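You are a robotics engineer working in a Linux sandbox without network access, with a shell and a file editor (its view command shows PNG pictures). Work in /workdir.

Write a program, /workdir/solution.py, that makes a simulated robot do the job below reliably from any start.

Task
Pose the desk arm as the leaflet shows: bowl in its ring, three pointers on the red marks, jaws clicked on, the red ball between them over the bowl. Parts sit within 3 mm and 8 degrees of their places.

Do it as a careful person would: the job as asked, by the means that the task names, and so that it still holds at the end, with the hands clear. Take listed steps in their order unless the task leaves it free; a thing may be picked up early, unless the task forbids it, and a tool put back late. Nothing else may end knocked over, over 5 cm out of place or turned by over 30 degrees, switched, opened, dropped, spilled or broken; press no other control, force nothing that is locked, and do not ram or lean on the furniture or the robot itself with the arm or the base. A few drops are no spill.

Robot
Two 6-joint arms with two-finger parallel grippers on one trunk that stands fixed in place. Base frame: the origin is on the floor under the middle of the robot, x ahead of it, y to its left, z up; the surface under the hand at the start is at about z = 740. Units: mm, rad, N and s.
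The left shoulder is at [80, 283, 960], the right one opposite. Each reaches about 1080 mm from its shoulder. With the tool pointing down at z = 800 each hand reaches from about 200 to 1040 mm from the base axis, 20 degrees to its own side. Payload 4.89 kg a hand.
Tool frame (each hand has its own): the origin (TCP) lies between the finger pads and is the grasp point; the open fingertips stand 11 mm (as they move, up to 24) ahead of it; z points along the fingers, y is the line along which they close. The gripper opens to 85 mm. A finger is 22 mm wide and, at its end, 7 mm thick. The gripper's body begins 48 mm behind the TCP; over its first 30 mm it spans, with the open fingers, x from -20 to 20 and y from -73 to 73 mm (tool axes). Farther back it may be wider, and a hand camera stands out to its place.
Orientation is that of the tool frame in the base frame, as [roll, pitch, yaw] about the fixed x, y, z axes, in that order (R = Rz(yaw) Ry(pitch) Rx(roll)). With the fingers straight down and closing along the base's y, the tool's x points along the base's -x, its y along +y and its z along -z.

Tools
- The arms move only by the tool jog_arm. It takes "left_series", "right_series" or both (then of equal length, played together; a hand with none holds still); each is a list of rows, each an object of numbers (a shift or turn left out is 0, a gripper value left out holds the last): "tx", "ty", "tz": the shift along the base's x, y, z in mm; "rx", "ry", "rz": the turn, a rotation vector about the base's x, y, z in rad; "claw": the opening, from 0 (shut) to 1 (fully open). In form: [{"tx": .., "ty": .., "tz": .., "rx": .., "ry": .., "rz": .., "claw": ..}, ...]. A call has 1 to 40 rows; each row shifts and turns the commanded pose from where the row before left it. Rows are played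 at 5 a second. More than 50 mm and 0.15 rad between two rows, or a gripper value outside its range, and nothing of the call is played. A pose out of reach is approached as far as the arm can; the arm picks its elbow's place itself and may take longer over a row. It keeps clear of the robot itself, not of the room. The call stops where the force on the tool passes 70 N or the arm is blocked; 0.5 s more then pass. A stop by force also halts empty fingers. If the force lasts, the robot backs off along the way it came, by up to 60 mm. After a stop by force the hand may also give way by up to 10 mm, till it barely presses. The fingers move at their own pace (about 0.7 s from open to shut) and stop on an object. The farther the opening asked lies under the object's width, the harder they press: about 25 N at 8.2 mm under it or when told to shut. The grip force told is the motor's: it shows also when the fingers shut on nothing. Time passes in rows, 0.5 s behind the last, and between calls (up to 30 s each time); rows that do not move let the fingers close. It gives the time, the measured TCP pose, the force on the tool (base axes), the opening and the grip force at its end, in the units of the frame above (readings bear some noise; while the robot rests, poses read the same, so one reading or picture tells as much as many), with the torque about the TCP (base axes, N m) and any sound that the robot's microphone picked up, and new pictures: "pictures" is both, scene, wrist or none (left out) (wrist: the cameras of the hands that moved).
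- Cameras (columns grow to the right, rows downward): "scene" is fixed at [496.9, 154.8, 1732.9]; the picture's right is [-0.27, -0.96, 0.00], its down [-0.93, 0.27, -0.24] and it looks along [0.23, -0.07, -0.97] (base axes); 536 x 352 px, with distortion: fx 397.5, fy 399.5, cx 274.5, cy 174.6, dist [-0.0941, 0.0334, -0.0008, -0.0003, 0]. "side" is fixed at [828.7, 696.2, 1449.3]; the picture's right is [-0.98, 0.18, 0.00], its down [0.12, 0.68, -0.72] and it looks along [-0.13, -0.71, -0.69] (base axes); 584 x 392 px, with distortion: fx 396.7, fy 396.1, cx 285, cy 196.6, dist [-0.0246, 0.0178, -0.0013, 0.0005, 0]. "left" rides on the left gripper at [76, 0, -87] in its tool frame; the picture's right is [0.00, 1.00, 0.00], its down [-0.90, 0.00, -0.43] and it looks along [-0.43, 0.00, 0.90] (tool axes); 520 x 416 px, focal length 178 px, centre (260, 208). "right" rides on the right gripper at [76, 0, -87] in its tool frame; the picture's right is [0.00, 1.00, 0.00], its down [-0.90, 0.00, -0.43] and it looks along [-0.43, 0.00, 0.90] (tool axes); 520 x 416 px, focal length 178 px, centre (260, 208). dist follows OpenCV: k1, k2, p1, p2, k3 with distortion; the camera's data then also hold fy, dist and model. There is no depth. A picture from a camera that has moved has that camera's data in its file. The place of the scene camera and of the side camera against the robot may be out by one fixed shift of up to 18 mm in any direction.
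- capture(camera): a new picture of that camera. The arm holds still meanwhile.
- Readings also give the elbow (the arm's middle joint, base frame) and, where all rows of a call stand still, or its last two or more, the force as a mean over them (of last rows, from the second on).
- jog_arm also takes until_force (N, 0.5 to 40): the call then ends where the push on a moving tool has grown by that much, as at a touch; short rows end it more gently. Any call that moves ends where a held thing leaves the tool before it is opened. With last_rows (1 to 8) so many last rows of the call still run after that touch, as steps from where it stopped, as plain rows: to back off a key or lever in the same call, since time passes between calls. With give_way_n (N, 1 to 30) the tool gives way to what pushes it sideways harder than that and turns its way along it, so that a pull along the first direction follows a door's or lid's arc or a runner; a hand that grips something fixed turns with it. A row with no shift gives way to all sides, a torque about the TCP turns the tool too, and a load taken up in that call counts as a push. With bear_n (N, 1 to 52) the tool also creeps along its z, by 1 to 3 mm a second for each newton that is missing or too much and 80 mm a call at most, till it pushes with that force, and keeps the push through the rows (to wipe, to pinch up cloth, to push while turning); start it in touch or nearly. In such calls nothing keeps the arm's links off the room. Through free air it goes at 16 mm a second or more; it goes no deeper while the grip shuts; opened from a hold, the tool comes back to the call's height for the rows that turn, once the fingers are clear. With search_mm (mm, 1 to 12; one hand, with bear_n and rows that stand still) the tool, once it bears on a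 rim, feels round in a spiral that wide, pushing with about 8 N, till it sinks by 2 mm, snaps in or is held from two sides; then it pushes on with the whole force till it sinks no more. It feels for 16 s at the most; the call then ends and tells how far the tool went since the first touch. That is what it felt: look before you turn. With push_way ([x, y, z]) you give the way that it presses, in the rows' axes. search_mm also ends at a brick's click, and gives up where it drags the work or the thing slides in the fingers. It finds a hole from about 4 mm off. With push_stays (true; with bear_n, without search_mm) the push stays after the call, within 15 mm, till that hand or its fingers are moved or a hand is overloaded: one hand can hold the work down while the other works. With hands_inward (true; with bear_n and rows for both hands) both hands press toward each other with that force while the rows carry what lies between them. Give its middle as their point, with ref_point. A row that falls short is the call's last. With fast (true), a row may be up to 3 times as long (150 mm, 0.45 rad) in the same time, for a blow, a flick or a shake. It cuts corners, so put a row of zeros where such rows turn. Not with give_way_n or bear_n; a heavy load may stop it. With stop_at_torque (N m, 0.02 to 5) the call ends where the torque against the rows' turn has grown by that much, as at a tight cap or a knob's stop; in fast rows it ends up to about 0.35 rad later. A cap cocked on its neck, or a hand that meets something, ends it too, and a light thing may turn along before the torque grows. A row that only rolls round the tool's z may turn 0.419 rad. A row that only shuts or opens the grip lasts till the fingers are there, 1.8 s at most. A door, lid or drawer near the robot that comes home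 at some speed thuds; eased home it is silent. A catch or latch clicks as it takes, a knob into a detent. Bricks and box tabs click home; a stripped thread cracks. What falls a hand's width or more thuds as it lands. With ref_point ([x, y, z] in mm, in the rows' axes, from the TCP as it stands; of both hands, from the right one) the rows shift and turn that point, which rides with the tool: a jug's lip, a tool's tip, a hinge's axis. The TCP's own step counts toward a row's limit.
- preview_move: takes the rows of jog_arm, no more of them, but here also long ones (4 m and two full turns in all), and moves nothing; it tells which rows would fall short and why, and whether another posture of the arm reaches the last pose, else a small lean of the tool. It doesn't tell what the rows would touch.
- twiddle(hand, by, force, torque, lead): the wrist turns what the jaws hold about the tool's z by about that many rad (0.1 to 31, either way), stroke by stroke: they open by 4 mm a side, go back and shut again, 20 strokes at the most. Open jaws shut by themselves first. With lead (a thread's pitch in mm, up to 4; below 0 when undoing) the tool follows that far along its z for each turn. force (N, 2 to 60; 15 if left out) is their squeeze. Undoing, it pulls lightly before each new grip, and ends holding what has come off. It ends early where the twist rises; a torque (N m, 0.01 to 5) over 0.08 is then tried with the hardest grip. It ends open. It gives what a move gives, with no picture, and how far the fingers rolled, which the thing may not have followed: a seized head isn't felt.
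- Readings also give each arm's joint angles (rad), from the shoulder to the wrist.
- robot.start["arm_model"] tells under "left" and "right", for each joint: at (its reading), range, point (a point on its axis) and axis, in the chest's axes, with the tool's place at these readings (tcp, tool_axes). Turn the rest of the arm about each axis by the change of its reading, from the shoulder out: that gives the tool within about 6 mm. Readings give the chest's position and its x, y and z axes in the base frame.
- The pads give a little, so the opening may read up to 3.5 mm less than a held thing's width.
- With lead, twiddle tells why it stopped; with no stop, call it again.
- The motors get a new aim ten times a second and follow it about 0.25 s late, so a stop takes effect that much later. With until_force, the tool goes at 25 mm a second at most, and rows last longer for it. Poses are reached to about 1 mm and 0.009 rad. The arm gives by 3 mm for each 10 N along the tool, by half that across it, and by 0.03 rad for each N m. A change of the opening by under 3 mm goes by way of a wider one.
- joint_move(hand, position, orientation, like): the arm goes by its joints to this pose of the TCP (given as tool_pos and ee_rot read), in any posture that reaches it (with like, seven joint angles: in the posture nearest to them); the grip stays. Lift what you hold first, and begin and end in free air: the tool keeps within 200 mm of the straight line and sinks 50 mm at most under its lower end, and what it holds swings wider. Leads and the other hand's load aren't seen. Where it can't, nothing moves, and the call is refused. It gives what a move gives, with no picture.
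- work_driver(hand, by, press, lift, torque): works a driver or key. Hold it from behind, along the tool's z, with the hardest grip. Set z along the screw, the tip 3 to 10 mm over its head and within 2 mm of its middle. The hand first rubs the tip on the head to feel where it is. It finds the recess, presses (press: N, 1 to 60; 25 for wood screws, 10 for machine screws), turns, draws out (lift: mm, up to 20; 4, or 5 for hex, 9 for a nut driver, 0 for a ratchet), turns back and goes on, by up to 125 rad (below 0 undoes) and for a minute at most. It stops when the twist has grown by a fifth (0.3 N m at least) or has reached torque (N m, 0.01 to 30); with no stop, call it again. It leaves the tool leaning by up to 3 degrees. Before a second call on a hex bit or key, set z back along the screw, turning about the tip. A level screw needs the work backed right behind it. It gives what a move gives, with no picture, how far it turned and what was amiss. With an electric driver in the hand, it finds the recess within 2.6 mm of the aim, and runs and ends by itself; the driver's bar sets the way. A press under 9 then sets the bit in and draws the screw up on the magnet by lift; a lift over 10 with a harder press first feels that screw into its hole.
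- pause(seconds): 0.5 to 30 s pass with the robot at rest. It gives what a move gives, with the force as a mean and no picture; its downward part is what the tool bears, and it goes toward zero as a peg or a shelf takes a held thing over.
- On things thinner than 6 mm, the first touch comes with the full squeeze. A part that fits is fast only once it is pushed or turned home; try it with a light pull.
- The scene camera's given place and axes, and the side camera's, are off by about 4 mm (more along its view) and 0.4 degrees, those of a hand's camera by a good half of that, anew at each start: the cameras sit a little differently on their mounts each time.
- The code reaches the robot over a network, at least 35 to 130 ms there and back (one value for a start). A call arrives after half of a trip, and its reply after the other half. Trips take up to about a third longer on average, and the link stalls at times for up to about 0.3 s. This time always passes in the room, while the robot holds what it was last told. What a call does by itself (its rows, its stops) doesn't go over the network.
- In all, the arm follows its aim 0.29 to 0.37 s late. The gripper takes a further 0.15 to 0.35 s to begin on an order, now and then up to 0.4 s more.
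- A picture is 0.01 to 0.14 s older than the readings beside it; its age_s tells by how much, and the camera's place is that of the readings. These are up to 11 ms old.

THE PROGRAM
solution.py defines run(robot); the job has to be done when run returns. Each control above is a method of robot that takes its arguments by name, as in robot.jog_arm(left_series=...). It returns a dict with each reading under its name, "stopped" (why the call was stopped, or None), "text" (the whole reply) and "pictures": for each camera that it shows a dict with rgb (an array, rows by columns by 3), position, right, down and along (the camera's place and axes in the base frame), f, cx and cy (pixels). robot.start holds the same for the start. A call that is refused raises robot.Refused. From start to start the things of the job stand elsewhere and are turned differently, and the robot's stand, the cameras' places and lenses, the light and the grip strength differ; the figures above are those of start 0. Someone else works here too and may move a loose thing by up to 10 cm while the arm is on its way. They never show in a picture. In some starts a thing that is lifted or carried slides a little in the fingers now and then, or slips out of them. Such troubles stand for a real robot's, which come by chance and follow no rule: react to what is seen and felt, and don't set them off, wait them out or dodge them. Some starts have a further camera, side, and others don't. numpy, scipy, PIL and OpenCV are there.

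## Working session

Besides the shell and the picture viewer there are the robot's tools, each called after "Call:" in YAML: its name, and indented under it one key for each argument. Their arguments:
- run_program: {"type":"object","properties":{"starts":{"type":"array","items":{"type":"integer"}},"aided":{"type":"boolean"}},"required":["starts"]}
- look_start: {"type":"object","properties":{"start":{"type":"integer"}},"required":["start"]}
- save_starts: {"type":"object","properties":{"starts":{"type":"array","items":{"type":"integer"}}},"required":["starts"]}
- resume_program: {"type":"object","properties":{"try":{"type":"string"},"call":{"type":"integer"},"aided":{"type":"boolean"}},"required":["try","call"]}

Start 0 reads:
time: 0.0
left_tool_pos: [624.8, 367.2, 999.2]
left_ee_rot: [3.142, 0.0, 3.142]
left_force: [-0.4, 0.3, -0.9]
left_moment: [-0.03, 0.01, 0.0]
left_opening: 85.4
left_gripper_force: 0.0
left_joint angles: [-0.147, 0.197, 0.0, 1.726, 1.923, 1.571, -0.145]
left_elbow: [141.6, 424.2, 1378.4]
right_tool_pos: [604.7, -157.1, 1082.0]
right_ee_rot: [-3.142, 0.0, -3.141]
right_force: [-0.4, -0.7, 0.7]
right_moment: [-0.02, 0.02, 0.0]
right_opening: 85.5
right_gripper_force: 0.1
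right_joint angles: [0.227, 0.239, 0.0, 1.457, 1.696, 1.571, 0.227]
right_elbow: [158.7, -390.3, 1373.6]
chest position: [0.2, 0.1, 959.9]
chest axes: [[1.0, 0.0, 0.0], [0.0, 1.0, 0.0], [0.0, 0.0, 1.0]]
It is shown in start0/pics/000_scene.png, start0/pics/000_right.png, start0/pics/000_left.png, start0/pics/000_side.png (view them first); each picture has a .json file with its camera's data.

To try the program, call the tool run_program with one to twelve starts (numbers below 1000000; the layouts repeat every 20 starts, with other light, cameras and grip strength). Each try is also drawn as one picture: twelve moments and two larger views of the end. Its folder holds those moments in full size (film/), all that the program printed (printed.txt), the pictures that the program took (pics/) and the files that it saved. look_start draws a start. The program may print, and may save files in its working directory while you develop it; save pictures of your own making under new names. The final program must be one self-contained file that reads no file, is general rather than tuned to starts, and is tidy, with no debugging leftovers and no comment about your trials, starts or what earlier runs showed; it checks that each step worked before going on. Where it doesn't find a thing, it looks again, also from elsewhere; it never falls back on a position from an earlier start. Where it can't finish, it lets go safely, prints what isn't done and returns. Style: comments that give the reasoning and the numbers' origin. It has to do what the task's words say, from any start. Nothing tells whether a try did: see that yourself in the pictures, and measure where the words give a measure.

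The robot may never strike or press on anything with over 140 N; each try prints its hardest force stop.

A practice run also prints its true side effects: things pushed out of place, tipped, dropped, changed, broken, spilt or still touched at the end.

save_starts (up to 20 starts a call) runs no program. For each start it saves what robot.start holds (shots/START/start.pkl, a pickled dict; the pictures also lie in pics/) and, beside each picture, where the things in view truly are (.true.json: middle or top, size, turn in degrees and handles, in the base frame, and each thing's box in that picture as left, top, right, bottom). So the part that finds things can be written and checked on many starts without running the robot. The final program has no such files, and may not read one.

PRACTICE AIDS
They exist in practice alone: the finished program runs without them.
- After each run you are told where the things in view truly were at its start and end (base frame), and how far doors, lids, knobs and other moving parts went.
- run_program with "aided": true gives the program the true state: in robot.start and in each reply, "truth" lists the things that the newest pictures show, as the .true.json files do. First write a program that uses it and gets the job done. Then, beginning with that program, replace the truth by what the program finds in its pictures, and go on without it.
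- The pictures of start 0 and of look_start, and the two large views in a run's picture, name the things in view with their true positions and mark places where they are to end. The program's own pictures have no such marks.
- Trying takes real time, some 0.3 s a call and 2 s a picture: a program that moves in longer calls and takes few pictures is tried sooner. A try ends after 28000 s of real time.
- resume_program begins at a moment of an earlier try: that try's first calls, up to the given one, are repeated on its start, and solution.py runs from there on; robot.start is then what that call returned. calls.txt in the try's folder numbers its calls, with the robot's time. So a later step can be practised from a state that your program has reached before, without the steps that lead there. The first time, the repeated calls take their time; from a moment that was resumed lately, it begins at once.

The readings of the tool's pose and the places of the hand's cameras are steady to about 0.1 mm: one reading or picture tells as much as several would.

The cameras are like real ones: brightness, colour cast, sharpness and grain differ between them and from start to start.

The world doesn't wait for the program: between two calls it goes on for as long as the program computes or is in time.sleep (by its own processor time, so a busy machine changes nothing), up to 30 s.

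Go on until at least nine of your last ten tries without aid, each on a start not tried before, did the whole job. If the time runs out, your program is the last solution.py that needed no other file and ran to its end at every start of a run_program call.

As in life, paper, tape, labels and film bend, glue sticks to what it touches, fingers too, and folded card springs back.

```bash
cd /workdir; ls -laR . | head -50; cat start0/pics/*.json; nproc; free -g; python3 -c "import cv2, scipy, numpy; print(cv2.__version__, scipy.__version__, numpy.__version__)"
```

```text
.:
total 16
drwxr-xr-x  4 agent agent 4096 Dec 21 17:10 .
drwxr-xr-x 22 root  root  4096 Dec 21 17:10 ..
drwxr-xr-x  2 agent agent 4096 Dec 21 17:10 pics
drwxr-xr-x  3 agent agent 4096 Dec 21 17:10 start0

./pics:
total 8
drwxr-xr-x 2 agent agent 4096 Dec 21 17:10 .
drwxr-xr-x 4 agent agent 4096 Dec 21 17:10 ..

./start0:
total 12
drwxr-xr-x 3 agent agent 4096 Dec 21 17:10 .
drwxr-xr-x 4 agent agent 4096 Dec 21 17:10 ..
drwxr-xr-x 2 agent agent 4096 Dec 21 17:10 pics

./start0/pics:
total 1124
drwxr-xr-x 2 agent agent   4096 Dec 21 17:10 .
drwxr-xr-x 3 agent agent   4096 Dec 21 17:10 ..
-rw-r--r-- 1 agent agent    192 Jan  1  1970 000_left.json
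-rw-r--r-- 1 agent agent 266680 Jan  1  1970 000_left.png
-rw-r--r-- 1 agent agent    192 Jan  1  1970 000_right.json
-rw-r--r-- 1 agent agent 273272 Jan  1  1970 000_right.png
-rw-r--r-- 1 agent agent    276 Jan  1  1970 000_scene.json
-rw-r--r-- 1 agent agent 265075 Jan  1  1970 000_scene.png
-rw-r--r-- 1 agent agent    274 Jan  1  1970 000_side.json
-rw-r--r-- 1 agent agent 311720 Jan  1  1970 000_side.png
{"position": [549.3, 367.2, 1085.8], "right": [0.0001, 1.0, 0.001], "down": [0.9028, -0.0004, 0.4301], "along": [0.4301, 0.0009, -0.9028], "f": 178.5, "cx": 260.0, "cy": 208.0, "age_s": 0.038}{"position": [528.5, -156.4, 1169.7], "right": [0.0005, 1.0, 0.0013], "down": [0.9029, -0.001, 0.4298], "along": [0.4298, 0.001, -0.9029], "f": 178.5, "cx": 260.0, "cy": 208.0, "age_s": 0.019}{"position": [496.9, 154.8, 1732.9], "right": [-0.2748, -0.9615, 0.0], "down": [-0.9335, 0.2668, -0.2395], "along": [0.2303, -0.0658, -0.9709], "f": 397.5, "cx": 274.5, "cy": 174.6, "fy": 399.5, "dist": [-0.0941, 0.0334, -0.0008, -0.0003, 0], "model": "radial", "age_s": 0.06}{"position": [828.7, 696.2, 1449.3], "right": [-0.9843, 0.1763, 0.0], "down": [0.1223, 0.6829, -0.7202], "along": [-0.127, -0.7089, -0.6938], "f": 396.7, "cx": 285.0, "cy": 196.6, "fy": 396.1, "dist": [-0.0246, 0.0178, -0.0013, 0.0005, 0], "model": "radial", "age_s": 0.079}2
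               total        used        free      shared  buff/cache   available
Mem:               3           0           3           0           0           3
Swap:              0           0           0
4.12.0 1.16.1 2.3.5
```

View /workdir/start0/pics/000_scene.png

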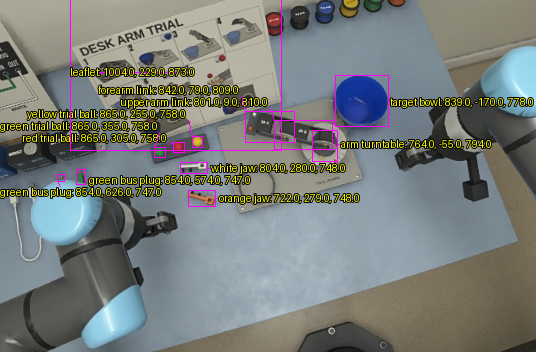

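View /workdir/start0/pics/000_right.png

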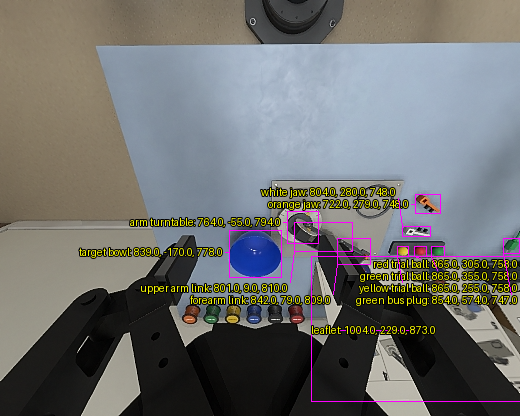

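View /workdir/start0/pics/000_left.png

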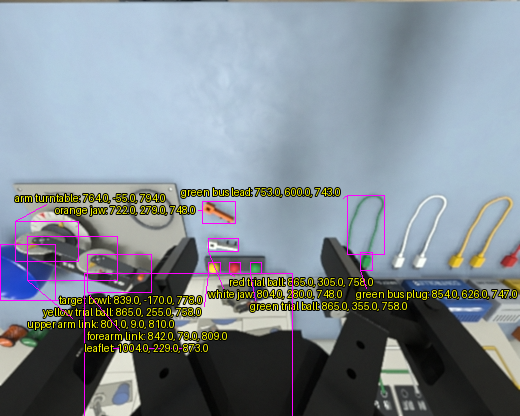

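View /workdir/start0/pics/000_side.png

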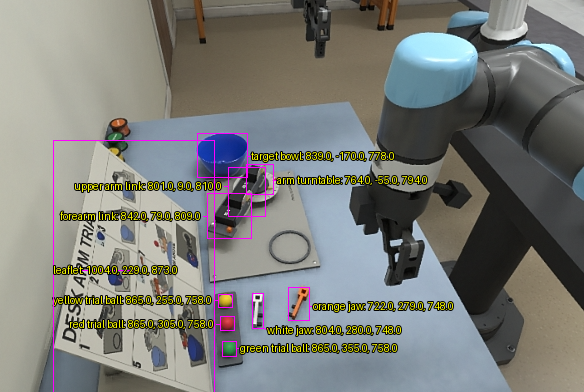

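Call:
save_starts:
  starts: [0,1,2,3,4,5,6,7,8,9,10,11,12,13,14,15,16,17,18,19]

```text
shots/0: start.pkl, pics/000_scene.true.json, pics/000_right.true.json, pics/000_left.true.json, pics/000_side.true.json
shots/1: start.pkl, pics/000_scene.true.json, pics/000_right.true.json, pics/000_left.true.json, pics/000_side.true.json
shots/2: start.pkl, pics/000_scene.true.json, pics/000_right.true.json, pics/000_left.true.json, pics/000_side.true.json
shots/3: start.pkl, pics/000_scene.true.json, pics/000_right.true.json, pics/000_left.true.json, pics/000_side.true.json
shots/4: start.pkl, pics/000_scene.true.json, pics/000_right.true.json, pics/000_left.true.json, pics/000_side.true.json
shots/5: start.pkl, pics/000_scene.true.json, pics/000_right.true.json, pics/000_left.true.json, pics/000_side.true.json
shots/6: start.pkl, pics/000_scene.true.json, pics/000_right.true.json, pics/000_left.true.json, pics/000_side.true.json
shots/7: start.pkl, pics/000_scene.true.json, pics/000_right.true.json, pics/000_left.true.json, pics/000_side.true.json
shots/8: start.pkl, pics/000_scene.true.json, pics/000_right.true.json, pics/000_left.true.json, pics/000_side.true.json
shots/9: start.pkl, pics/000_scene.true.json, pics/000_right.true.json, pics/000_left.true.json, pics/000_side.true.json
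shots/10: start.pkl, pics/000_scene.true.json, pics/000_right.true.json, pics/000_left.true.json, pics/000_side.true.json
shots/11: start.pkl, pics/000_scene.true.json, pics/000_right.true.json, pics/000_left.true.json, pics/000_side.true.json
shots/12: start.pkl, pics/000_scene.true.json, pics/000_right.true.json, pics/000_left.true.json, pics/000_side.true.json
shots/13: start.pkl, pics/000_scene.true.json, pics/000_right.true.json, pics/000_left.true.json, pics/000_side.true.json
shots/14: start.pkl, pics/000_scene.true.json, pics/000_right.true.json, pics/000_left.true.json, pics/000_side.true.json
shots/15: start.pkl, pics/000_scene.true.json, pics/000_right.true.json, pics/000_left.true.json, pics/000_side.true.json
shots/16: start.pkl, pics/000_scene.true.json, pics/000_right.true.json, pics/000_left.true.json, pics/000_side.true.json
shots/17: start.pkl, pics/000_scene.true.json, pics/000_right.true.json, pics/000_left.true.json, pics/000_side.true.json
shots/18: start.pkl, pics/000_scene.true.json, pics/000_right.true.json, pics/000_left.true.json, pics/000_side.true.json
shots/19: start.pkl, pics/000_scene.true.json, pics/000_right.true.json, pics/000_left.true.json, pics/000_side.true.json
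```

```bash
cd /workdir; ls -R shots | head -40; cat shots/0/pics/*scene*.true.json
```

```text
shots:
0
1
10
11
12
13
14
15
16
17
18
19
2
3
4
5
6
7
8
9

shots/0:
pics
start.pkl

shots/0/pics:
000_left.json
000_left.png
000_left.true.json
000_right.json
000_right.png
000_right.true.json
000_scene.json
000_scene.png
000_scene.true.json
000_side.json
000_side.png
000_side.true.json

{"time_s": 0.0, "things": [{"name": "target bowl", "centre": [839.0, -170.0, 778.0], "size": [134.0, 131.0, 77.0], "yaw": 149.0, "tilt": 0, "foot_top_z": [740.0, 817.0], "box": [335, 75, 388, 126]}, {"name": "red trial ball", "centre": [865.0, 305.0, 758.0], "size": [26.0, 26.0, 26.0], "yaw": 90.0, "tilt": 0, "foot_top_z": [744.0, 771.0], "box": [173, 142, 184, 152]}, {"name": "orange jaw", "centre": [722.0, 279.0, 748.0], "size": [64.0, 50.0, 16.0], "yaw": 89.0, "tilt": 0, "foot_top_z": [740.0, 756.0], "box": [188, 190, 215, 206]}, {"name": "white jaw", "centre": [804.0, 280.0, 748.0], "size": [66.0, 44.0, 16.0], "yaw": 107.0, "tilt": 0, "foot_top_z": [740.0, 756.0], "box": [180, 162, 207, 173]}, {"name": "green trial ball", "centre": [865.0, 355.0, 758.0], "size": [26.0, 26.0, 26.0], "yaw": 90.0, "tilt": 0, "foot_top_z": [744.0, 771.0], "box": [154, 147, 165, 157]}, {"name": "arm turntable", "centre": [764.0, -55.0, 794.0], "moves": "turns", "axis": [0.0, 0.0, 1.0], "pivot": [765.0, -55.0, 773.0], "now": -30.0, "shut_open": [-60.0, 75.0], "box": [312, 130, 337, 161]}, {"name": "yellow trial ball", "centre": [865.0, 255.0, 758.0], "size": [26.0, 26.0, 26.0], "yaw": 90.0, "tilt": 0, "foot_top_z": [744.0, 771.0], "box": [192, 136, 202, 147]}, {"name": "green bus lead", "centre": [753.0, 600.0, 743.0], "corners": [[692.0, 621.0, 742.0], [689.0, 588.0, 742.0], [831.0, 574.0, 747.0], [831.0, 626.0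, 747.0]], "top_z": 748.0}, {"name": "upper arm link", "centre": [801.0, 9.0, 810.0], "moves": "turns", "axis": [0.87, -0.5, 0.0], "pivot": [765.0, -55.0, 810.0], "now": -0.0, "shut_open": [-5.0, 100.0], "box": [274, 120, 332, 149]}, {"name": "green bus plug", "centre": [854.0, 574.0, 747.0], "size": [16.0, 15.0, 51.0], "yaw": -90.0, "tilt": 90, "foot_top_z": [740.0, 755.0], "box": [76, 169, 85, 184]}, {"name": "forearm link", "centre": [842.0, 79.0, 809.0], "moves": "turns", "axis": [-0.87, 0.5, 0.0], "pivot": [815.0, 32.0, 810.0], "now": 0.0, "shut_open": [-20.0, 90.0], "box": [245, 111, 294, 142]}, {"name": "green bus plug", "centre": [854.0, 626.0, 747.0], "size": [16.0, 15.0, 51.0], "yaw": -90.0, "tilt": 90, "foot_top_z": [740.0, 755.0], "box": [57, 174, 64, 181]}, {"name": "leaflet", "centre": [1004.0, 229.0, 873.0], "size": [420.0, 193.0, 265.0], "yaw": -87.0, "tilt": 0, "foot_top_z": [740.0, 1005.0], "box": [70, -10, 281, 150]}]}
```

```bash
cd /workdir; cat > t1.py <<'E'
import pickle, json, glob, numpy as np, cv2
s=pickle.load(open('shots/0/start.pkl','rb'))
for k,v in s.items():
    if k=='pictures':
        for c,p in v.items(): print(c,{a:(b if a!='rgb' else b.shape) for a,b in p.items()})
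    else: print(k,repr(v)[:2500])
for i in range(20):
    T={}
    for f in glob.glob(f'shots/{i}/pics/*.true.json'):
        for t in json.load(open(f))['things']: T[t['name']]=t
    s=pickle.load(open(f'shots/{i}/start.pkl','rb'))
    print(i, s['left_tool_pos'], s['right_tool_pos'], s['chest position'], list(s['pictures']))
    for n in sorted(T):
        t=T[n]
        if 'bus' in n: continue
        print('   ',n,{k:v for k,v in t.items() if k not in('name','box','moves')})
E
python3 t1.py | cut -c1-2600 | head -120
```

```text
stopped None
text 'time: 0.0\nleft_tool_pos: [624.8, 367.2, 999.2]\nleft_ee_rot: [3.142, 0.0, 3.142]\nleft_force: [-0.4, 0.3, -0.9]\nleft_moment: [-0.03, 0.01, 0.0]\nleft_opening: 85.4\nleft_gripper_force: 0.0\nleft_joint angles: [-0.147, 0.197, 0.0, 1.726, 1.923, 1.571, -0.145]\nleft_elbow: [141.6, 424.2, 1378.4]\nright_tool_pos: [604.7, -157.1, 1082.0]\nright_ee_rot: [-3.142, 0.0, -3.141]\nright_force: [-0.4, -0.7, 0.7]\nright_moment: [-0.02, 0.02, 0.0]\nright_opening: 85.5\nright_gripper_force: 0.1\nright_joint angles: [0.227, 0.239, 0.0, 1.457, 1.696, 1.571, 0.227]\nright_elbow: [158.7, -390.3, 1373.6]\nchest position: [0.2, 0.1, 959.9]\nchest axes: [[1.0, 0.0, 0.0], [0.0, 1.0, 0.0], [0.0, 0.0, 1.0]]'
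time 0.0
left_tool_pos [624.8, 367.2, 999.2]
left_ee_rot [3.142, 0.0, 3.142]
left_force [-0.4, 0.3, -0.9]
left_moment [-0.03, 0.01, 0.0]
left_opening 85.4
left_gripper_force 0.0
left_joint angles [-0.147, 0.197, 0.0, 1.726, 1.923, 1.571, -0.145]
left_elbow [141.6, 424.2, 1378.4]
right_tool_pos [604.7, -157.1, 1082.0]
right_ee_rot [-3.142, 0.0, -3.141]
right_force [-0.4, -0.7, 0.7]
right_moment [-0.02, 0.02, 0.0]
right_opening 85.5
right_gripper_force 0.1
right_joint angles [0.227, 0.239, 0.0, 1.457, 1.696, 1.571, 0.227]
right_elbow [158.7, -390.3, 1373.6]
chest position [0.2, 0.1, 959.9]
chest axes [[1.0, 0.0, 0.0], [0.0, 1.0, 0.0], [0.0, 0.0, 1.0]]
scene {'position': array([ 496.9,  154.8, 1732.9]), 'right': array([-0.2748, -0.9615,  0.    ]), 'down': array([-0.9335,  0.2668, -0.2395]), 'along': array([ 0.2303, -0.0658, -0.9709]), 'f': 397.5, 'cx': 274.5, 'cy': 174.6, 'fy': 399.5, 'dist': array([-0.0941,  0.0334, -0.0008, -0.0003,  0.    ]), 'model': 'radial', 'age_s': 0.06, 'rgb': (352, 536, 3)}
right {'position': array([ 528.5, -156.4, 1169.7]), 'right': array([5.0e-04, 1.0e+00, 1.3e-03]), 'down': array([ 0.9029, -0.001 ,  0.4298]), 'along': array([ 0.4298,  0.001 , -0.9029]), 'f': 178.5, 'cx': 260.0, 'cy': 208.0, 'age_s': 0.019, 'rgb': (416, 520, 3)}
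left {'position': array([ 549.3,  367.2, 1085.8]), 'right': array([1.e-04, 1.e+00, 1.e-03]), 'down': array([ 9.028e-01, -4.000e-04,  4.301e-01]), 'along': array([ 4.301e-01,  9.000e-04, -9.028e-01]), 'f': 178.5, 'cx': 260.0, 'cy': 208.0, 'age_s': 0.038, 'rgb': (416, 520, 3)}
side {'position': array([ 828.7,  696.2, 1449.3]), 'right': array([-0.9843,  0.1763,  0.    ]), 'down': array([ 0.1223,  0.6829, -0.7202]), 'along': array([-0.127 , -0.7089, -0.6938]), 'f': 396.7, 'cx': 285.0, 'cy': 196.6, 'fy': 396.1, 'dist': array([-0.0246,  0.0178, -0.0013,  0.0005,  0.    ]), 'model': 'radial', 'age_s': 0.079, 'rgb': (392, 584, 3)}
arm_model {'left': {'at': [-0.14591, 0.19687, 0.0, 1.727, 1.92405, 1.57045, -0.14556], 'range': [[-2.96706, 2.96706], [-1.65806, 1.95477], [0.0, 0.0], [0.03491, 2.86234], [-1.15192, 4.76475], [-2.96706, 2.96706], [-3.05433, 3.05433]], 'point': [[60.0, 420.0, 0.0], [80.1, 283.5, 0.0], [80.1, 283.5, 0.0], [143.3, 425.2, 416.8], [507.2, 478.6, 281.2], [525.7, 353.0, 281.2], [624.6, 367.5, 181.2]], 'axis': [[0.0, 0.0, -1.0], [-0.1454, 0.9894, 0.0], [0.0, 0.0, 0.0], [-0.1454, 0.9894, 0.0], [0.1454, -0.9894, 0.0], [0.9894, 0.1454, 0.0001], [-0.0002, 0.0003, 1.0]], 'slides': [False, False, False, False, False, False, False], 'tcp': [624.6, 367.4, 39.2], 'tool_axes': [[-1.0, -0.0002, -0.0002], [-0.0002, 1.0, -0.0003], [0.0002, -0.0003, -1.0]]}, 'right': {'at': [0.22619, 0.23928, 0.0, 1.45648, 1.69576, 1.5708, 0.22619], 'range': [[-2.96706, 2.96706], [-1.65806, 1.95477], [0.0, 0.0], [0.03491, 2.86234], [-1.15192, 4.76475], [-2.96706, 2.96706], [-3.05433, 3.05433]], 'point': [[60.0, -420.0, 0.0], [29.0, -285.5, 0.0], [29.0, -285.5, 0.0], [156.6, -390.6, 412.9], [535.6, -303.3, 364.0], [507.1, -179.6, 364.0], [604.6, -157.1, 264.0]], 'axis': [[0.0, 0.0, 1.0], [-0.2243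, 0.9745, 0.0], [0.0, 0.0, 0.0], [-0.2243, 0.9745, 0.0], [0.2243, -0.9745, 0.0], [-0.9745, -0.2243, 0.0], [0.0, 0.0, -1.0]], 'slides': [False, False, False, False, False, False, False], 'tcp': [604.6, -157.1, 122.0], 'tool_axes': [[-1.0, 0.0, 0.0], [0.0, 1.0, 0.0], [0.0, 0.0, -1.0]]}}
0 [624.8, 367.2, 999.2] [604.7, -157.1, 1082.0] [0.2, 0.1, 959.9] ['scene', 'right', 'left', 'side']
    arm turntable {'centre': [764.0, -55.0, 794.0], 'axis': [0.0, 0.0, 1.0], 'pivot': [765.0, -55.0, 773.0], 'now': -30.0, 'shut_open': [-60.0, 75.0]}
    forearm link {'centre': [842.0, 79.0, 809.0], 'axis': [-0.87, 0.5, 0.0], 'pivot': [815.0, 32.0, 810.0], 'now': 0.0, 'shut_open': [-20.0, 90.0]}
    green trial ball {'centre': [865.0, 355.0, 758.0], 'size': [26.0, 26.0, 26.0], 'yaw': 90.0, 'tilt': 0, 'foot_top_z': [744.0, 771.0]}
    leaflet {'centre': [1004.0, 229.0, 873.0], 'size': [420.0, 193.0, 265.0], 'yaw': -87.0, 'tilt': 0, 'foot_top_z': [740.0, 1005.0]}
    orange jaw {'centre': [722.0, 279.0, 748.0], 'size': [64.0, 50.0, 16.0], 'yaw': 89.0, 'tilt': 0, 'foot_top_z': [740.0, 756.0]}
    red trial ball {'centre': [865.0, 305.0, 758.0], 'size': [26.0, 26.0, 26.0], 'yaw': 90.0, 'tilt': 0, 'foot_top_z': [744.0, 771.0]}
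    target bowl {'centre': [839.0, -170.0, 778.0], 'size': [134.0, 131.0, 77.0], 'yaw': 149.0, 'tilt': 0, 'foot_top_z': [740.0, 817.0]}
    upper arm link {'centre': [801.0, 9.0, 810.0], 'axis': [0.87, -0.5, 0.0], 'pivot': [765.0, -55.0, 810.0], 'now': -0.0, 'shut_open': [-5.0, 100.0]}
    white jaw {'centre': [804.0, 280.0, 748.0], 'size': [66.0, 44.0, 16.0], 'yaw': 107.0, 'tilt': 0, 'foot_top_z': [740.0, 756.0]}
    yellow trial ball {'centre': [865.0, 255.0, 758.0], 'size': [26.0, 26.0, 26.0], 'yaw': 90.0, 'tilt': 0, 'foot_top_z': [744.0, 771.0]}
1 [605.4, 319.3, 1025.0] [678.4, -218.3, 1014.0] [0.1, -0.1, 960.1] ['scene', 'right', 'left', 'side']
    arm turntable {'centre': [814.0, -155.0, 794.0], 'axis': [0.0, 0.0, 1.0], 'pivot': [815.0, -155.0, 773.0], 'now': -30.0, 'shut_open': [-60.0, 75.0]}
    forearm link {'centre': [892.0, -21.0, 809.0], 'axis': [-0.87, 0.5, 0.0], 'pivot': [865.0, -68.0, 810.0], 'now': 0.0, 'shut_open': [-20.0, 90.0]}
    green trial ball {'centre': [915.0, 255.0, 758.0], 'size': [26.0, 26.0, 26.0], 'yaw': 90.0, 'tilt': 0, 'foot_top_z': [744.0, 771.0]}
    orange jaw {'centre': [722.0, 201.0, 748.0], 'size': [64.0, 50.0, 16.0], 'yaw': 109.0, 'tilt': 0, 'foot_top_z': [740.0, 756.0]}
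    red trial ball {'centre': [915.0, 205.0, 758.0], 'size': [26.0, 26.0, 26.0], 'yaw': 90.0, 'tilt': 0, 'foot_top_z': [744.0, 771.0]}
    target bowl {'centre': [812.0, -354.0, 778.0], 'size': [134.0, 131.0, 77.0], 'yaw': 159.0, 'tilt': 0, 'foot_top_z': [740.0, 817.0]}
    upper arm link {'centre': [851.0, -91.0, 810.0], 'axis': [0.87, -0.5, 0.0], 'pivot': [815.0, -155.0, 810.0], 'now': -0.0, 'shut_open': [-5.0, 100.0]}
    white jaw {'centre': [846.0, 198.0, 748.0], 'size': [66.0, 44.0, 16.0], 'yaw': 137.0, 'tilt': 0, 'foot_top_z': [740.0, 756.0]}
    yellow trial ball {'centre': [915.0, 155.0, 758.0], 'size': [26.0, 26.0, 26.0], 'yaw': 90.0, 'tilt': 0, 'foot_top_z': [744.0, 771.0]}
2 [604.6, 356.6, 1093.5] [548.6, -115.2, 1044.5] [0.0, -0.2, 960.1] ['scene', 'right', 'left', 'side']
    arm turntable {'centre': [814.0, -55.0, 794.0], 'axis': [0.0, 0.0, 1.0], 'pivot': [815.0, -55.0, 773.0], 'now': -30.0, 'shut_open': [-60.0, 75.0]}
    orange jaw {'centre': [637.0, 216.0, 748.0], 'size': [64.0, 50.0, 16.0], 'yaw': 111.0, 'tilt': 0, 'foot_top_z': [740.0, 756.0]}
    red trial ball {'centre': [915.0, 305.0, 758.0], 'size': [26.0, 26.0, 26.0], 'yaw': 90.0, 'tilt': 0, 'foot_top_z': [744.0, 771.0]}
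    target bowl {'centre': [745.0, -269.0, 778.0], 'size': [134.0, 131.0, 77.0], 'yaw': 94.0, 'tilt': 0, 'foot_top_z': [740.0, 817.0]}
    upper arm link {'centre': [851.0, 9.0, 810.0], 'axis': [0.87, -0.5, 0.0], 'pivot': [815.0, -55.0, 810.0], 'now': -0.0, 'shut_open': [-5.0, 100.0]}
    white jaw {'centre': [837.0, 308.0, 748.0], 'size': [66.0, 44.0, 16.0], 'yaw': 104.0, 'tilt': 0, 'foot_top_z': [740.0, 756.0]}
3 [654.4, 335.6, 1026.3] [657.9, -264.3, 1087.4] [0.1, 0.0, 960.1] ['scene', 'right', 'left', 'side']
    arm turntable {'centre': [764.0, -105.0, 794.0], 'axis': [0.0, 0.0, 1.0], 'pivot': [765.0, -105.0, 773.0], 'now': -30.0, 'shut_open': [-60.0, 75.0]}
    forearm link {'centre': [842.0, 29.0, 809.0], 'axis': [-0.87, 0.5, 0.0], 'pivot': [815.0, -18.0, 810.0], 'now': 0.0, 'shut_open': [-20.0, 90.0]}
    green trial ball {'centre': [865.0, 305.0, 758.0], 'size': [26.0, 26.0, 26.0], 'yaw': 90.0, 'tilt': 0, 'foot_top_z': [744.0, 771.0]}
    orange jaw {'centre': [605.0, 205.0, 748.0], 'size': [64.0, 50.0, 16.0], 'yaw': 143.0, 'tilt': 0, 'foot_top_z': [740.0, 756.0]}
    red trial ball {'centre': [865.0, 255.0, 758.0], 'size': [26.0, 26.0, 26.0], 'yaw': 90.0, 'tilt': 0, 'foot_top_z': [744.0, 771.0]}
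    target bowl {'centre': [841.0, -268.0, 778.0], 'size': [134.0, 131.0, 77.0], 'yaw': 21.0, 'tilt': 0, 'foot_top_z': [740.0, 817.0]}
    upper arm link {'centre': [801.0, -41.0, 810.0], 'axis': [0.87, -0.5, 0.0], 'pivot': [765.0, -105.0, 810.0], 'now': -0.0, 'shut_open': [-5.0, 100.0]}
    white jaw {'centre': [791.0, 236.0, 748.0], 'size': [66.0, 44.0, 16.0], 'yaw': -108.0, 'tilt': 0, 'foot_top_z': [740.0, 756.0]}
    yellow trial ball {'centre': [865.0, 205.0, 758.0], 'size': [26.0, 26.0, 26.0], 'yaw': 90.0, 'tilt': 0, 'foot_top_z': [744.0, 771.0]}
4 [640.0, 346.4, 997.3] [628.1, -298.8, 1021.6] [0.1, 0.1, 960.0] ['scene', 'right', 'left', 'side']
    arm turntable {'centre': [714.0, -155.0, 794.0], 'axis': [0.0, 0.0, 1.0], 'pivot': [715.0, -155.0, 773.0], 'now': -30.0, 'shut_open': [-60.0, 75.0]}
    forearm link {'centre': [792.0, -21.0, 809.0], 'axis': [-0.87, 0.5, 0.0], 'pivot': [765.0, -68.0, 810.0], 'now': 0.0, 'shut_open': [-20.0, 90.0]}
    green trial ball {'centre': [815.0, 255.0, 758.0], 'size': [26.0, 26.0, 26.0], 'yaw': 90.0, 'tilt': 0, 'foot_top_z': [744.0, 771.0]}
    leaflet {'centre': [1003.0, 159.0, 873.0], 'size': [420.0, 193.0, 265.0], 'yaw': -83.0, 'tilt': 0, 'foot_top_z': [740.0, 1005.0]}
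    orange jaw {'centre': [634.0, 174.0, 748.0], 'size': [64.0, 50.0, 16.0], 'yaw': 106.0, 'tilt': 0, 'foot_top_z': [740.0, 756.0]}
    red trial ball {'centre': [815.0, 205.0, 758.0], 'size': [26.0, 26.0, 26.0], 'yaw': 90.0, 'tilt': 0, 'foot_top_z': [744.0, 771.0]}
    target bowl {'centre': [687.0, -308.0, 778.0], 'size': [134.0, 131.0, 77.0], 'yaw': 62.0, 'tilt': 0, 'foot_top_z': [740.0, 817.0]}
    upper arm link {'centre': [751.0, -91.0, 810.0], 'axis': [0.87, -0.5, 0.0], 'pivot': [715.0, -155.0, 810.0], 'now': -0.0, 'shut_open': [-5.0, 100.0]}
    white jaw {'centre': [744.0, 190.0, 748.0], 'size': [66.0, 44.0, 16.0], 'yaw': 126.0, 'tilt': 0, 'foot_top_z': [740.0, 756.0]}
    yellow trial ball {'centre': [815.0, 155.0, 758.0], 'size': [26.0, 26.0, 26.0], 'yaw': 90.0, 'tilt': 0, 'foot_top_z': [744.0, 771.0]}
5 [501.6, 350.4, 1049.9] [582.0, -113.2, 1052.5] [-0.1, 0.0, 960.0] ['scene', 'right', 'left', 'side']
    arm turntable {'centre': [664.0, -55.0, 794.0], 'axis': [0.0, 0.0, 1.0], 'pivot': [665.0, -55.0, 773.0], 'now': -30.0, 'shut_open': [-60.0, 75.0]}
    forearm link {'centre': [742.0, 79.0, 809.0], 'axis': [-0.87, 0.5, 0.0], 'pivot': [715.0, 32.0, 810.0], 'now': 0.0, 'shut_open': [-20.0, 90.0]}
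    green trial ball {'centre': [765.0, 355.0, 758.0], 'size': [26.0, 26.0, 26.0], 'yaw': 90.0, 'tilt': 0, 'foot_top_z': [744.0, 771.0]}
    orange jaw {'centre': [604.0, 312.0, 748.0], 'size': [64.0, 50.0, 16.0], 'yaw': 111.0, 'tilt': 0, 'foot_top_z': [740.0, 756.0]}
    red trial ball {'centre': [765.0, 305.0, 758.0], 'size': [26.0, 26.0, 26.0], 'yaw': 90.0, 'tilt': 0, 'foot_top_z': [744.0, 771.0]}
    target bowl {'centre': [657.0, -248.0, 778.0], 'size': [134.0, 131.0, 77.0], 'yaw': 80.0, 'tilt': 0, 'foot_top_z': [740.0, 817.0]}
    upper arm link {'centre': [701.0, 9.0, 810.0], 'axis': [0.87, -0.5, 0.0], 'pivot': [665.0, -55.0, 810.0], 'now': -0.0, 'shut_open': [-5.0, 100.0]}
    white jaw {'centre': [683.0, 260.0, 748.0], 'size': [66.0, 44.0, 16.0], 'yaw': 122.0, 'tilt': 0, 'foot_top_z': [740.0, 756.0]}
    yellow trial ball {'centre': [765.0, 255.0, 758.0], 'size': [26.0, 26.0, 26.0], 'yaw': 90.0, 'tilt': 0, 'foot_top_z': [744.0, 771.0]}
6 [701.1, 314.2, 1011.8] [616.4, -315.4, 1042.5] [-0.0, 0.1, 959.9] ['scene', 'right', 'left', 'side']
    arm turntable {'centre': [714.0, -204.0, 794.0], 'axis': [0.0, 0.0, 1.0], 'pivot': [715.0, -205.0, 773.0], 'now': -30.0, 'shut_open': [-60.0, 75.0]}
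    forearm link {'centre': [792.0, -71.0, 809.0], 'axis': [-0.87, 0.5, 0.0], 'pivot': [765.0, -118.0, 810.0], 'now': 0.0, 'shut_open': [-20.0, 90.0]}
    green trial ball {'centre': [815.0, 205.0, 758.0], 'size': [26.0, 26.0, 26.0], 'yaw': 90.0, 'tilt': 0, 'foot_top_z': [744.0, 771.0]}
    leaflet {'centre': [956.0, 105.0, 873.0], 'size': [420.0, 193.0, 265.0], 'yaw': -87.0, 'tilt': 0, 'foot_top_z': [740.0, 1005.0]}
    orange jaw {'centre': [610.0, 126.0, 748.0], 'size': [64.0, 50.0, 16.0], 'yaw': 127.0, 'tilt': 0, 'foot_top_z': [740.0, 756.0]}
    red trial ball {'centre': [815.0, 155.0, 758.0], 'size': [26.0, 26.0, 26.0], 'yaw': 90.0, 'tilt': 0, 'foot_top_z': [744.0, 771.0]}
    target bowl {'centre': [677.0, -368.0, 778.0], 'size': [134.0, 131.0, 77.0], 'yaw': 133.0, 'tilt': 0, 'foot_top_z': [740.0, 817.0]}
    upper arm link {'centre': [751.0, -141.0, 810.0], 'axis': [0.87, -0.5, 0.0], 'pivot': [715.0, -205.0, 810.0], 'now': -0.0, 'shut_open': [-5.0, 100.0]}
    white jaw {'centre': [709.0, 144.0, 748.0], 'size': [66.0, 44.0, 16.0], 'yaw': 115.0, 'tilt': 0, 'foot_top_z': [740.0, 756.0]}
    yellow trial ball {'centre': [815.0, 105.0, 758.0], 'size': [26.0, 26.0, 26.0], 'yaw': 90.0, 'tilt': 0, 'foot_top_z': [744.0, 771.0]}
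7 [622.1, 447.6, 1077.6] [552.3, -95.5, 1073.5] [0.1, 0.1, 960.0] ['scene', 'right', 'left', 'side']
    arm turntable {'centre': [664.0, -5.0, 794.0], 'axis': [0.0, 0.0, 1.0], 'pivot': [665.0, -5.0, 773.0], 'now': -30.0, 'shut_open': [-60.0, 75.0]}
    forearm link {'centre': [742.0, 129.0, 809.0], 'axis': [-0.87, 0.5, 0.0], 'pivot': [715.0, 82.0, 810.0], 'now': 0.0, 'shut_open': [-20.0, 90.0]}
    green trial ball {'centre': [765.0, 405.0, 758.0], 'size': [26.0, 26.0, 26.0], 'yaw': 90.0, 'tilt': 0, 'foot_top_z': [744.0, 771.0]}
    leaflet {'centre': [959.0, 293.0, 873.0], 'size': [420.0, 193.0, 265.0], 'yaw': -96.0, 'tilt': 0, 'foot_top_z': [740.0, 1005.0]}
    orange jaw {'centre': [536.0, 304.0, 748.0], 'size': [64.0, 50.0, 16.0], 'yaw': 122.0, 'tilt': 0, 'foot_top_z': [740.0, 756.0]}
    red trial ball {'centre': [765.0, 355.0, 758.0], 'size': [26.0, 26.0, 26.0], 'yaw': 90.0, 'tilt': 0, 'foot_top_z': [744.0, 771.0]}
    target bowl {'centre': [720.0, -208.0, 778.0], 'size': [134.0, 131.0, 77.0], 'yaw': 168.0, 'tilt': 0, 'foot_top_z': [740.0, 817.0]}
    upper arm link {'centre': [701.0, 59.0, 810.0], 'axis': [0.87, -0.5, 0.0], 'pivot': [665.0, -5.0, 810.0], 'now': -0.0, 'shut_open': [-5.0, 100.0]}
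    white jaw {'centre': [655.0, 357.0, 748.0], 'size': [66.0, 44.0, 16.0], 'yaw': 112.0, 'tilt': 0, 'foot_top_z': [740.0, 756.0]}
    yellow trial ball {'centre': [765.0, 305.0, 758.0], 'size': [26.0, 26.0, 26.0], 'yaw': 90.0, 'tilt': 0, 'foot_top_z': [744.0, 771.0]}
8 [600.3, 316.8, 987.8] [558.2, -211.2, 1013.8] [0.0, 0.1, 960.0] ['scene', 'right', 'left', 'side']
    arm turntable {'centre': [814.0, -55.0, 794.0], 'axis': [0.0, 0.0, 1.0], 'pivot': [815.0, -55.0, 773.0], 'now': -30.0, 'shut_open': [-60.0, 75.0]}
    forearm link {'centre': [892.0, 79.0, 809.0], 'axis': [-0.87, 0.5, 0.0], 'pivot': [865.0, 32.0, 810.0], 'now': 0.0, 'shut_open': [-20.0, 90.0]}
    green trial ball {'centre': [915.0, 355.0, 758.0], 'size': [26.0, 26.0, 26.0], 'yaw': 90.0, 'tilt': 0, 'foot_top_z': [744.0, 771.0]}
    orange jaw {'centre': [696.0, 262.0, 748.0], 'size': [64.0, 50.0, 16.0], 'yaw': 137.0, 'tilt': 0, 'foot_top_z': [740.0, 756.0]}
    red trial ball {'centre': [915.0, 305.0, 758.0], 'size': [26.0, 26.0, 26.0], 'yaw': 90.0, 'tilt': 0, 'foot_top_z': [744.0, 771.0]}
    target bowl {'centre': [948.0, -307.0, 778.0], 'size': [134.0, 131.0, 77.0], 'yaw': -84.0, 'tilt': 0, 'foot_top_z': [740.0, 817.0]}
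    upper arm link {'centre': [851.0, 9.0, 810.0], 'axis': [0.87, -0.5, 0.0], 'pivot': [815.0, -55.0, 810.0], 'now': -0.0, 'shut_open': [-5.0, 100.0]}
    white jaw {'centre': [806.0, 295.0, 748.0], 'size': [66.0, 44.0, 16.0], 'yaw': 121.0, 'tilt': 0, 'foot_top_z': [740.0, 756.0]}
    yellow trial ball {'centre': [915.0, 255.0, 758.0], 'size': [26.0, 26.0, 26.0], 'yaw': 90.0, 'tilt': 0, 'foot_top_z': [744.0, 771.0]}
9 [519.4, 368.9, 1070.3] [559.1, -41.5, 1061.0] [0.0, -0.0, 960.1] ['scene', 'right', 'left', 'side']
    arm turntable {'centre': [714.0, -5.0, 794.0], 'axis': [0.0, 0.0, 1.0], 'pivot': [715.0, -5.0, 773.0], 'now': -30.0, 'shut_open': [-60.0, 75.0]}
    forearm link {'centre': [792.0, 129.0, 809.0], 'axis': [-0.87, 0.5, 0.0], 'pivot': [765.0, 82.0, 810.0], 'now': 0.0, 'shut_open': [-20.0, 90.0]}
```

```bash
cd /workdir; python3 t1.py | tail -n +50 | grep -E "^[0-9]|turntable|jaw|bowl|leaflet|red" | sed -E "s/'(size|tilt|foot_top_z|axis|shut_open)': (\[[^]]*\]|[0-9]+),? ?//g" | tail -n 80 | cut -c1-110
cat > mont.py <<'E'
import cv2,sys,numpy as np
def mont(files,cols,out,scale=1):
    ims=[cv2.imread(f) if isinstance(f,str) else f for f in files]
    ims=[cv2.resize(i,None,fx=scale,fy=scale,interpolation=cv2.INTER_CUBIC) for i in ims]
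    h=max(i.shape[0] for i in ims); w=max(i.shape[1] for i in ims)
    rows=(len(ims)+cols-1)//cols
    M=np.zeros((rows*h,cols*w,3),np.uint8)
    for k,i in enumerate(ims):
        r,c=divmod(k,cols); M[r*h:r*h+i.shape[0],c*w:c*w+i.shape[1]]=i
    cv2.imwrite(out,M)
if __name__=='__main__':
    mont(sys.argv[4:],int(sys.argv[2]),sys.argv[1],float(sys.argv[3]))
E
mkdir -p v; python3 mont.py v/m.png 3 1 shots/{1,2,3,4,5,6,7,8,9}/pics/000_scene.png
```

```text
7 [622.1, 447.6, 1077.6] [552.3, -95.5, 1073.5] [0.1, 0.1, 960.0] ['scene', 'right', 'left', 'side']
    arm turntable {'centre': [664.0, -5.0, 794.0], 'pivot': [665.0, -5.0, 773.0], 'now': -30.0, }
    leaflet {'centre': [959.0, 293.0, 873.0], 'yaw': -96.0, }
    orange jaw {'centre': [536.0, 304.0, 748.0], 'yaw': 122.0, }
    red trial ball {'centre': [765.0, 355.0, 758.0], 'yaw': 90.0, }
    target bowl {'centre': [720.0, -208.0, 778.0], 'yaw': 168.0, }
    white jaw {'centre': [655.0, 357.0, 748.0], 'yaw': 112.0, }
8 [600.3, 316.8, 987.8] [558.2, -211.2, 1013.8] [0.0, 0.1, 960.0] ['scene', 'right', 'left', 'side']
    arm turntable {'centre': [814.0, -55.0, 794.0], 'pivot': [815.0, -55.0, 773.0], 'now': -30.0, }
    orange jaw {'centre': [696.0, 262.0, 748.0], 'yaw': 137.0, }
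    red trial ball {'centre': [915.0, 305.0, 758.0], 'yaw': 90.0, }
    target bowl {'centre': [948.0, -307.0, 778.0], 'yaw': -84.0, }
    white jaw {'centre': [806.0, 295.0, 748.0], 'yaw': 121.0, }
9 [519.4, 368.9, 1070.3] [559.1, -41.5, 1061.0] [0.0, -0.0, 960.1] ['scene', 'right', 'left', 'side']
    arm turntable {'centre': [714.0, -5.0, 794.0], 'pivot': [715.0, -5.0, 773.0], 'now': -30.0, }
    orange jaw {'centre': [659.0, 362.0, 748.0], 'yaw': 105.0, }
    red trial ball {'centre': [815.0, 355.0, 758.0], 'yaw': 90.0, }
    target bowl {'centre': [718.0, -199.0, 778.0], 'yaw': -103.0, }
    white jaw {'centre': [743.0, 327.0, 748.0], 'yaw': 108.0, }
10 [525.9, 310.5, 993.7] [533.6, -171.4, 1020.1] [0.2, -0.0, 959.9] ['scene', 'right', 'left', 'side']
    arm turntable {'centre': [714.0, -105.0, 794.0], 'pivot': [715.0, -105.0, 773.0], 'now': -30.0, }
    orange jaw {'centre': [611.0, 232.0, 748.0], 'yaw': 106.0, }
    red trial ball {'centre': [815.0, 255.0, 758.0], 'yaw': 90.0, }
    target bowl {'centre': [745.0, -301.0, 778.0], 'yaw': 122.0, }
    white jaw {'centre': [723.0, 261.0, 748.0], 'yaw': 112.0, }
11 [683.2, 296.7, 1043.4] [590.1, -329.9, 1008.3] [0.1, 0.2, 959.9] ['scene', 'right', 'left', 'side']
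    arm turntable {'centre': [814.0, -204.0, 794.0], 'pivot': [815.0, -205.0, 773.0], 'now': -30.0, }
    orange jaw {'centre': [652.0, 40.0, 748.0], 'yaw': 115.0, }
    red trial ball {'centre': [915.0, 155.0, 758.0], 'yaw': 90.0, }
    target bowl {'centre': [820.0, -425.0, 778.0], 'yaw': -81.0, }
    white jaw {'centre': [765.0, 137.0, 748.0], 'yaw': 110.0, }
12 [398.3, 593.2, 1008.3] [604.4, -281.9, 1062.6] [-0.0, -0.1, 959.9] ['scene', 'right', 'left', 'side']
    arm turntable {'centre': [764.0, -205.0, 794.0], 'pivot': [765.0, -205.0, 773.0], 'now': -30.0, }
    orange jaw {'centre': [587.0, 41.0, 748.0], 'yaw': 107.0, }
    red trial ball {'centre': [865.0, 155.0, 758.0], 'yaw': 90.0, }
    target bowl {'centre': [694.0, -457.0, 778.0], 'yaw': 85.0, }
    white jaw {'centre': [794.0, 131.0, 748.0], 'yaw': 124.0, }
13 [626.2, 376.3, 1092.4] [544.2, -134.9, 1071.2] [-0.1, 0.0, 960.1] ['scene', 'right', 'left', 'side']
    arm turntable {'centre': [714.0, -105.0, 794.0], 'pivot': [715.0, -105.0, 773.0], 'now': -30.0, }
    orange jaw {'centre': [541.0, 183.0, 748.0], 'yaw': 113.0, }
    red trial ball {'centre': [815.0, 255.0, 758.0], 'yaw': 90.0, }
    target bowl {'centre': [644.0, -292.0, 778.0], 'yaw': -140.0, }
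    white jaw {'centre': [678.0, 226.0, 748.0], 'yaw': 151.0, }
14 [522.9, 283.3, 1055.7] [620.9, -268.1, 1014.3] [-0.1, -0.0, 960.0] ['scene', 'right', 'left', 'side']
    arm turntable {'centre': [614.0, -155.0, 794.0], 'pivot': [615.0, -155.0, 773.0], 'now': -30.0, }
    orange jaw {'centre': [447.0, 129.0, 748.0], 'yaw': 104.0, }
    red trial ball {'centre': [715.0, 205.0, 758.0], 'yaw': 90.0, }
    target bowl {'centre': [733.0, -291.0, 778.0], 'yaw': -9.0, }
    white jaw {'centre': [584.0, 174.0, 748.0], 'yaw': 120.0, }
15 [599.9, 334.8, 1075.8] [544.4, -133.0, 1043.1] [-0.1, -0.1, 960.2] ['scene', 'right', 'left', 'side']
    arm turntable {'centre': [764.0, -55.0, 794.0], 'pivot': [765.0, -55.0, 773.0], 'now': -30.0, }
    orange jaw {'centre': [671.0, 283.0, 748.0], 'yaw': 120.0, }
    red trial ball {'centre': [865.0, 305.0, 758.0], 'yaw': 90.0, }
    target bowl {'centre': [743.0, -293.0, 778.0], 'yaw': -30.0, }
    white jaw {'centre': [768.0, 295.0, 748.0], 'yaw': 135.0, }
16 [611.0, 328.7, 1025.8] [638.1, -167.4, 1007.5] [0.0, 0.0, 960.0] ['scene', 'right', 'left', 'side']
    arm turntable {'centre': [714.0, -54.0, 794.0], 'pivot': [715.0, -55.0, 773.0], 'now': -30.0, }
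    leaflet {'centre': [1003.0, 238.0, 873.0], 'yaw': -87.0, }
    orange jaw {'centre': [536.0, 218.0, 748.0], 'yaw': 90.0, }
    red trial ball {'centre': [815.0, 305.0, 758.0], 'yaw': 90.0, }
    target bowl {'centre': [590.0, -205.0, 778.0], 'yaw': 80.0, }
    white jaw {'centre': [729.0, 271.0, 748.0], 'yaw': 132.0, }
17 [511.7, 229.1, 1037.8] [532.2, -176.2, 1057.4] [-0.1, -0.0, 959.9] ['scene', 'right', 'left', 'side']
    arm turntable {'centre': [814.0, -155.0, 794.0], 'pivot': [815.0, -155.0, 773.0], 'now': -30.0, }
    orange jaw {'centre': [773.0, 174.0, 748.0], 'yaw': 100.0, }
    red trial ball {'centre': [915.0, 205.0, 758.0], 'yaw': 90.0, }
    target bowl {'centre': [833.0, -326.0, 778.0], 'yaw': -110.0, }
    white jaw {'centre': [831.0, 186.0, 748.0], 'yaw': 109.0, }
18 [560.8, 289.0, 1038.0] [538.0, -157.4, 1083.8] [-0.1, -0.1, 960.1] ['scene', 'right', 'left', 'side']
    arm turntable {'centre': [714.0, -155.0, 794.0], 'pivot': [715.0, -155.0, 773.0], 'now': -30.0, }
    orange jaw {'centre': [645.0, 185.0, 748.0], 'yaw': 142.0, }
    red trial ball {'centre': [815.0, 205.0, 758.0], 'yaw': 90.0, }
    target bowl {'centre': [635.0, -312.0, 778.0], 'yaw': 85.0, }
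    white jaw {'centre': [736.0, 177.0, 748.0], 'yaw': 131.0, }
19 [598.3, 270.6, 991.6] [547.8, -118.4, 1029.2] [0.0, 0.0, 959.8] ['scene', 'right', 'left', 'side']
    arm turntable {'centre': [814.0, -105.0, 794.0], 'pivot': [815.0, -105.0, 773.0], 'now': -30.0, }
    orange jaw {'centre': [753.0, 250.0, 748.0], 'yaw': 128.0, }
    red trial ball {'centre': [915.0, 255.0, 758.0], 'yaw': 90.0, }
    target bowl {'centre': [817.0, -335.0, 778.0], 'yaw': 128.0, }
    white jaw {'centre': [847.0, 221.0, 748.0], 'yaw': 130.0, }
```

View /workdir/v/m.png

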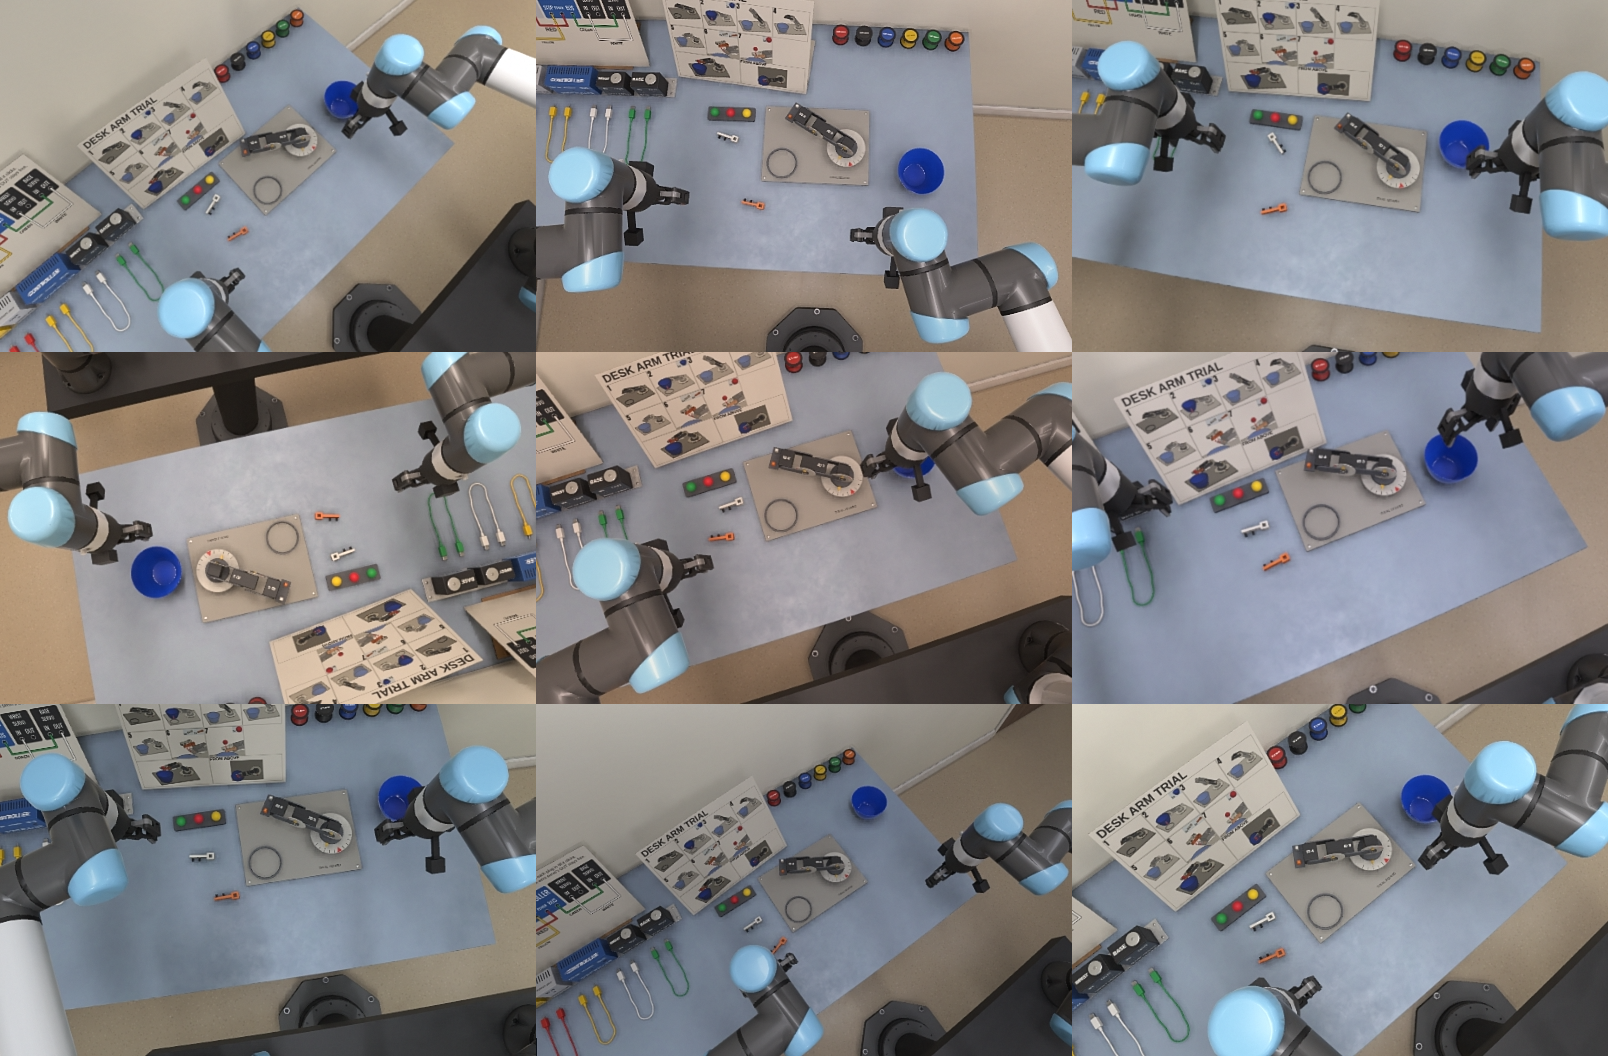

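Call:
look_start:
  start: 7

```text
time: 0.0
left_tool_pos: [622.1, 447.6, 1077.6]
left_ee_rot: [-3.141, 0.0, 3.142]
left_force: [0.1, 0.0, -0.2]
left_moment: [-0.01, -0.01, 0.02]
left_opening: 85.2
left_gripper_force: 0.1
left_joint angles: [-0.29, 0.14, 0.0, 1.588, 1.728, 1.571, -0.29]
left_elbow: [116.8, 429.9, 1381.6]
right_tool_pos: [552.3, -95.5, 1073.5]
right_ee_rot: [3.141, 0.0, 3.142]
right_force: [0.1, 1.1, -0.6]
right_moment: [-0.02, 0.03, 0.01]
right_opening: 85.2
right_gripper_force: 0.0
right_joint angles: [0.353, 0.206, 0.0, 1.52, 1.726, 1.571, 0.353]
right_elbow: [138.3, -382.6, 1377.0]
chest position: [0.1, 0.1, 960.0]
chest axes: [[1.0, 0.0, 0.0], [0.0, 1.0, 0.0], [0.0, 0.0, 1.0]]
pictures: runs/002_start7/pics/000_scene.png, runs/002_start7/pics/000_right.png, runs/002_start7/pics/000_left.png, runs/002_start7/pics/000_side.png
```

```bash
cd /workdir; python3 mont.py v/m.png 2 1.6 runs/002_start7/pics/000_{scene,side,left,right}.png
```

```text
(no output)
```

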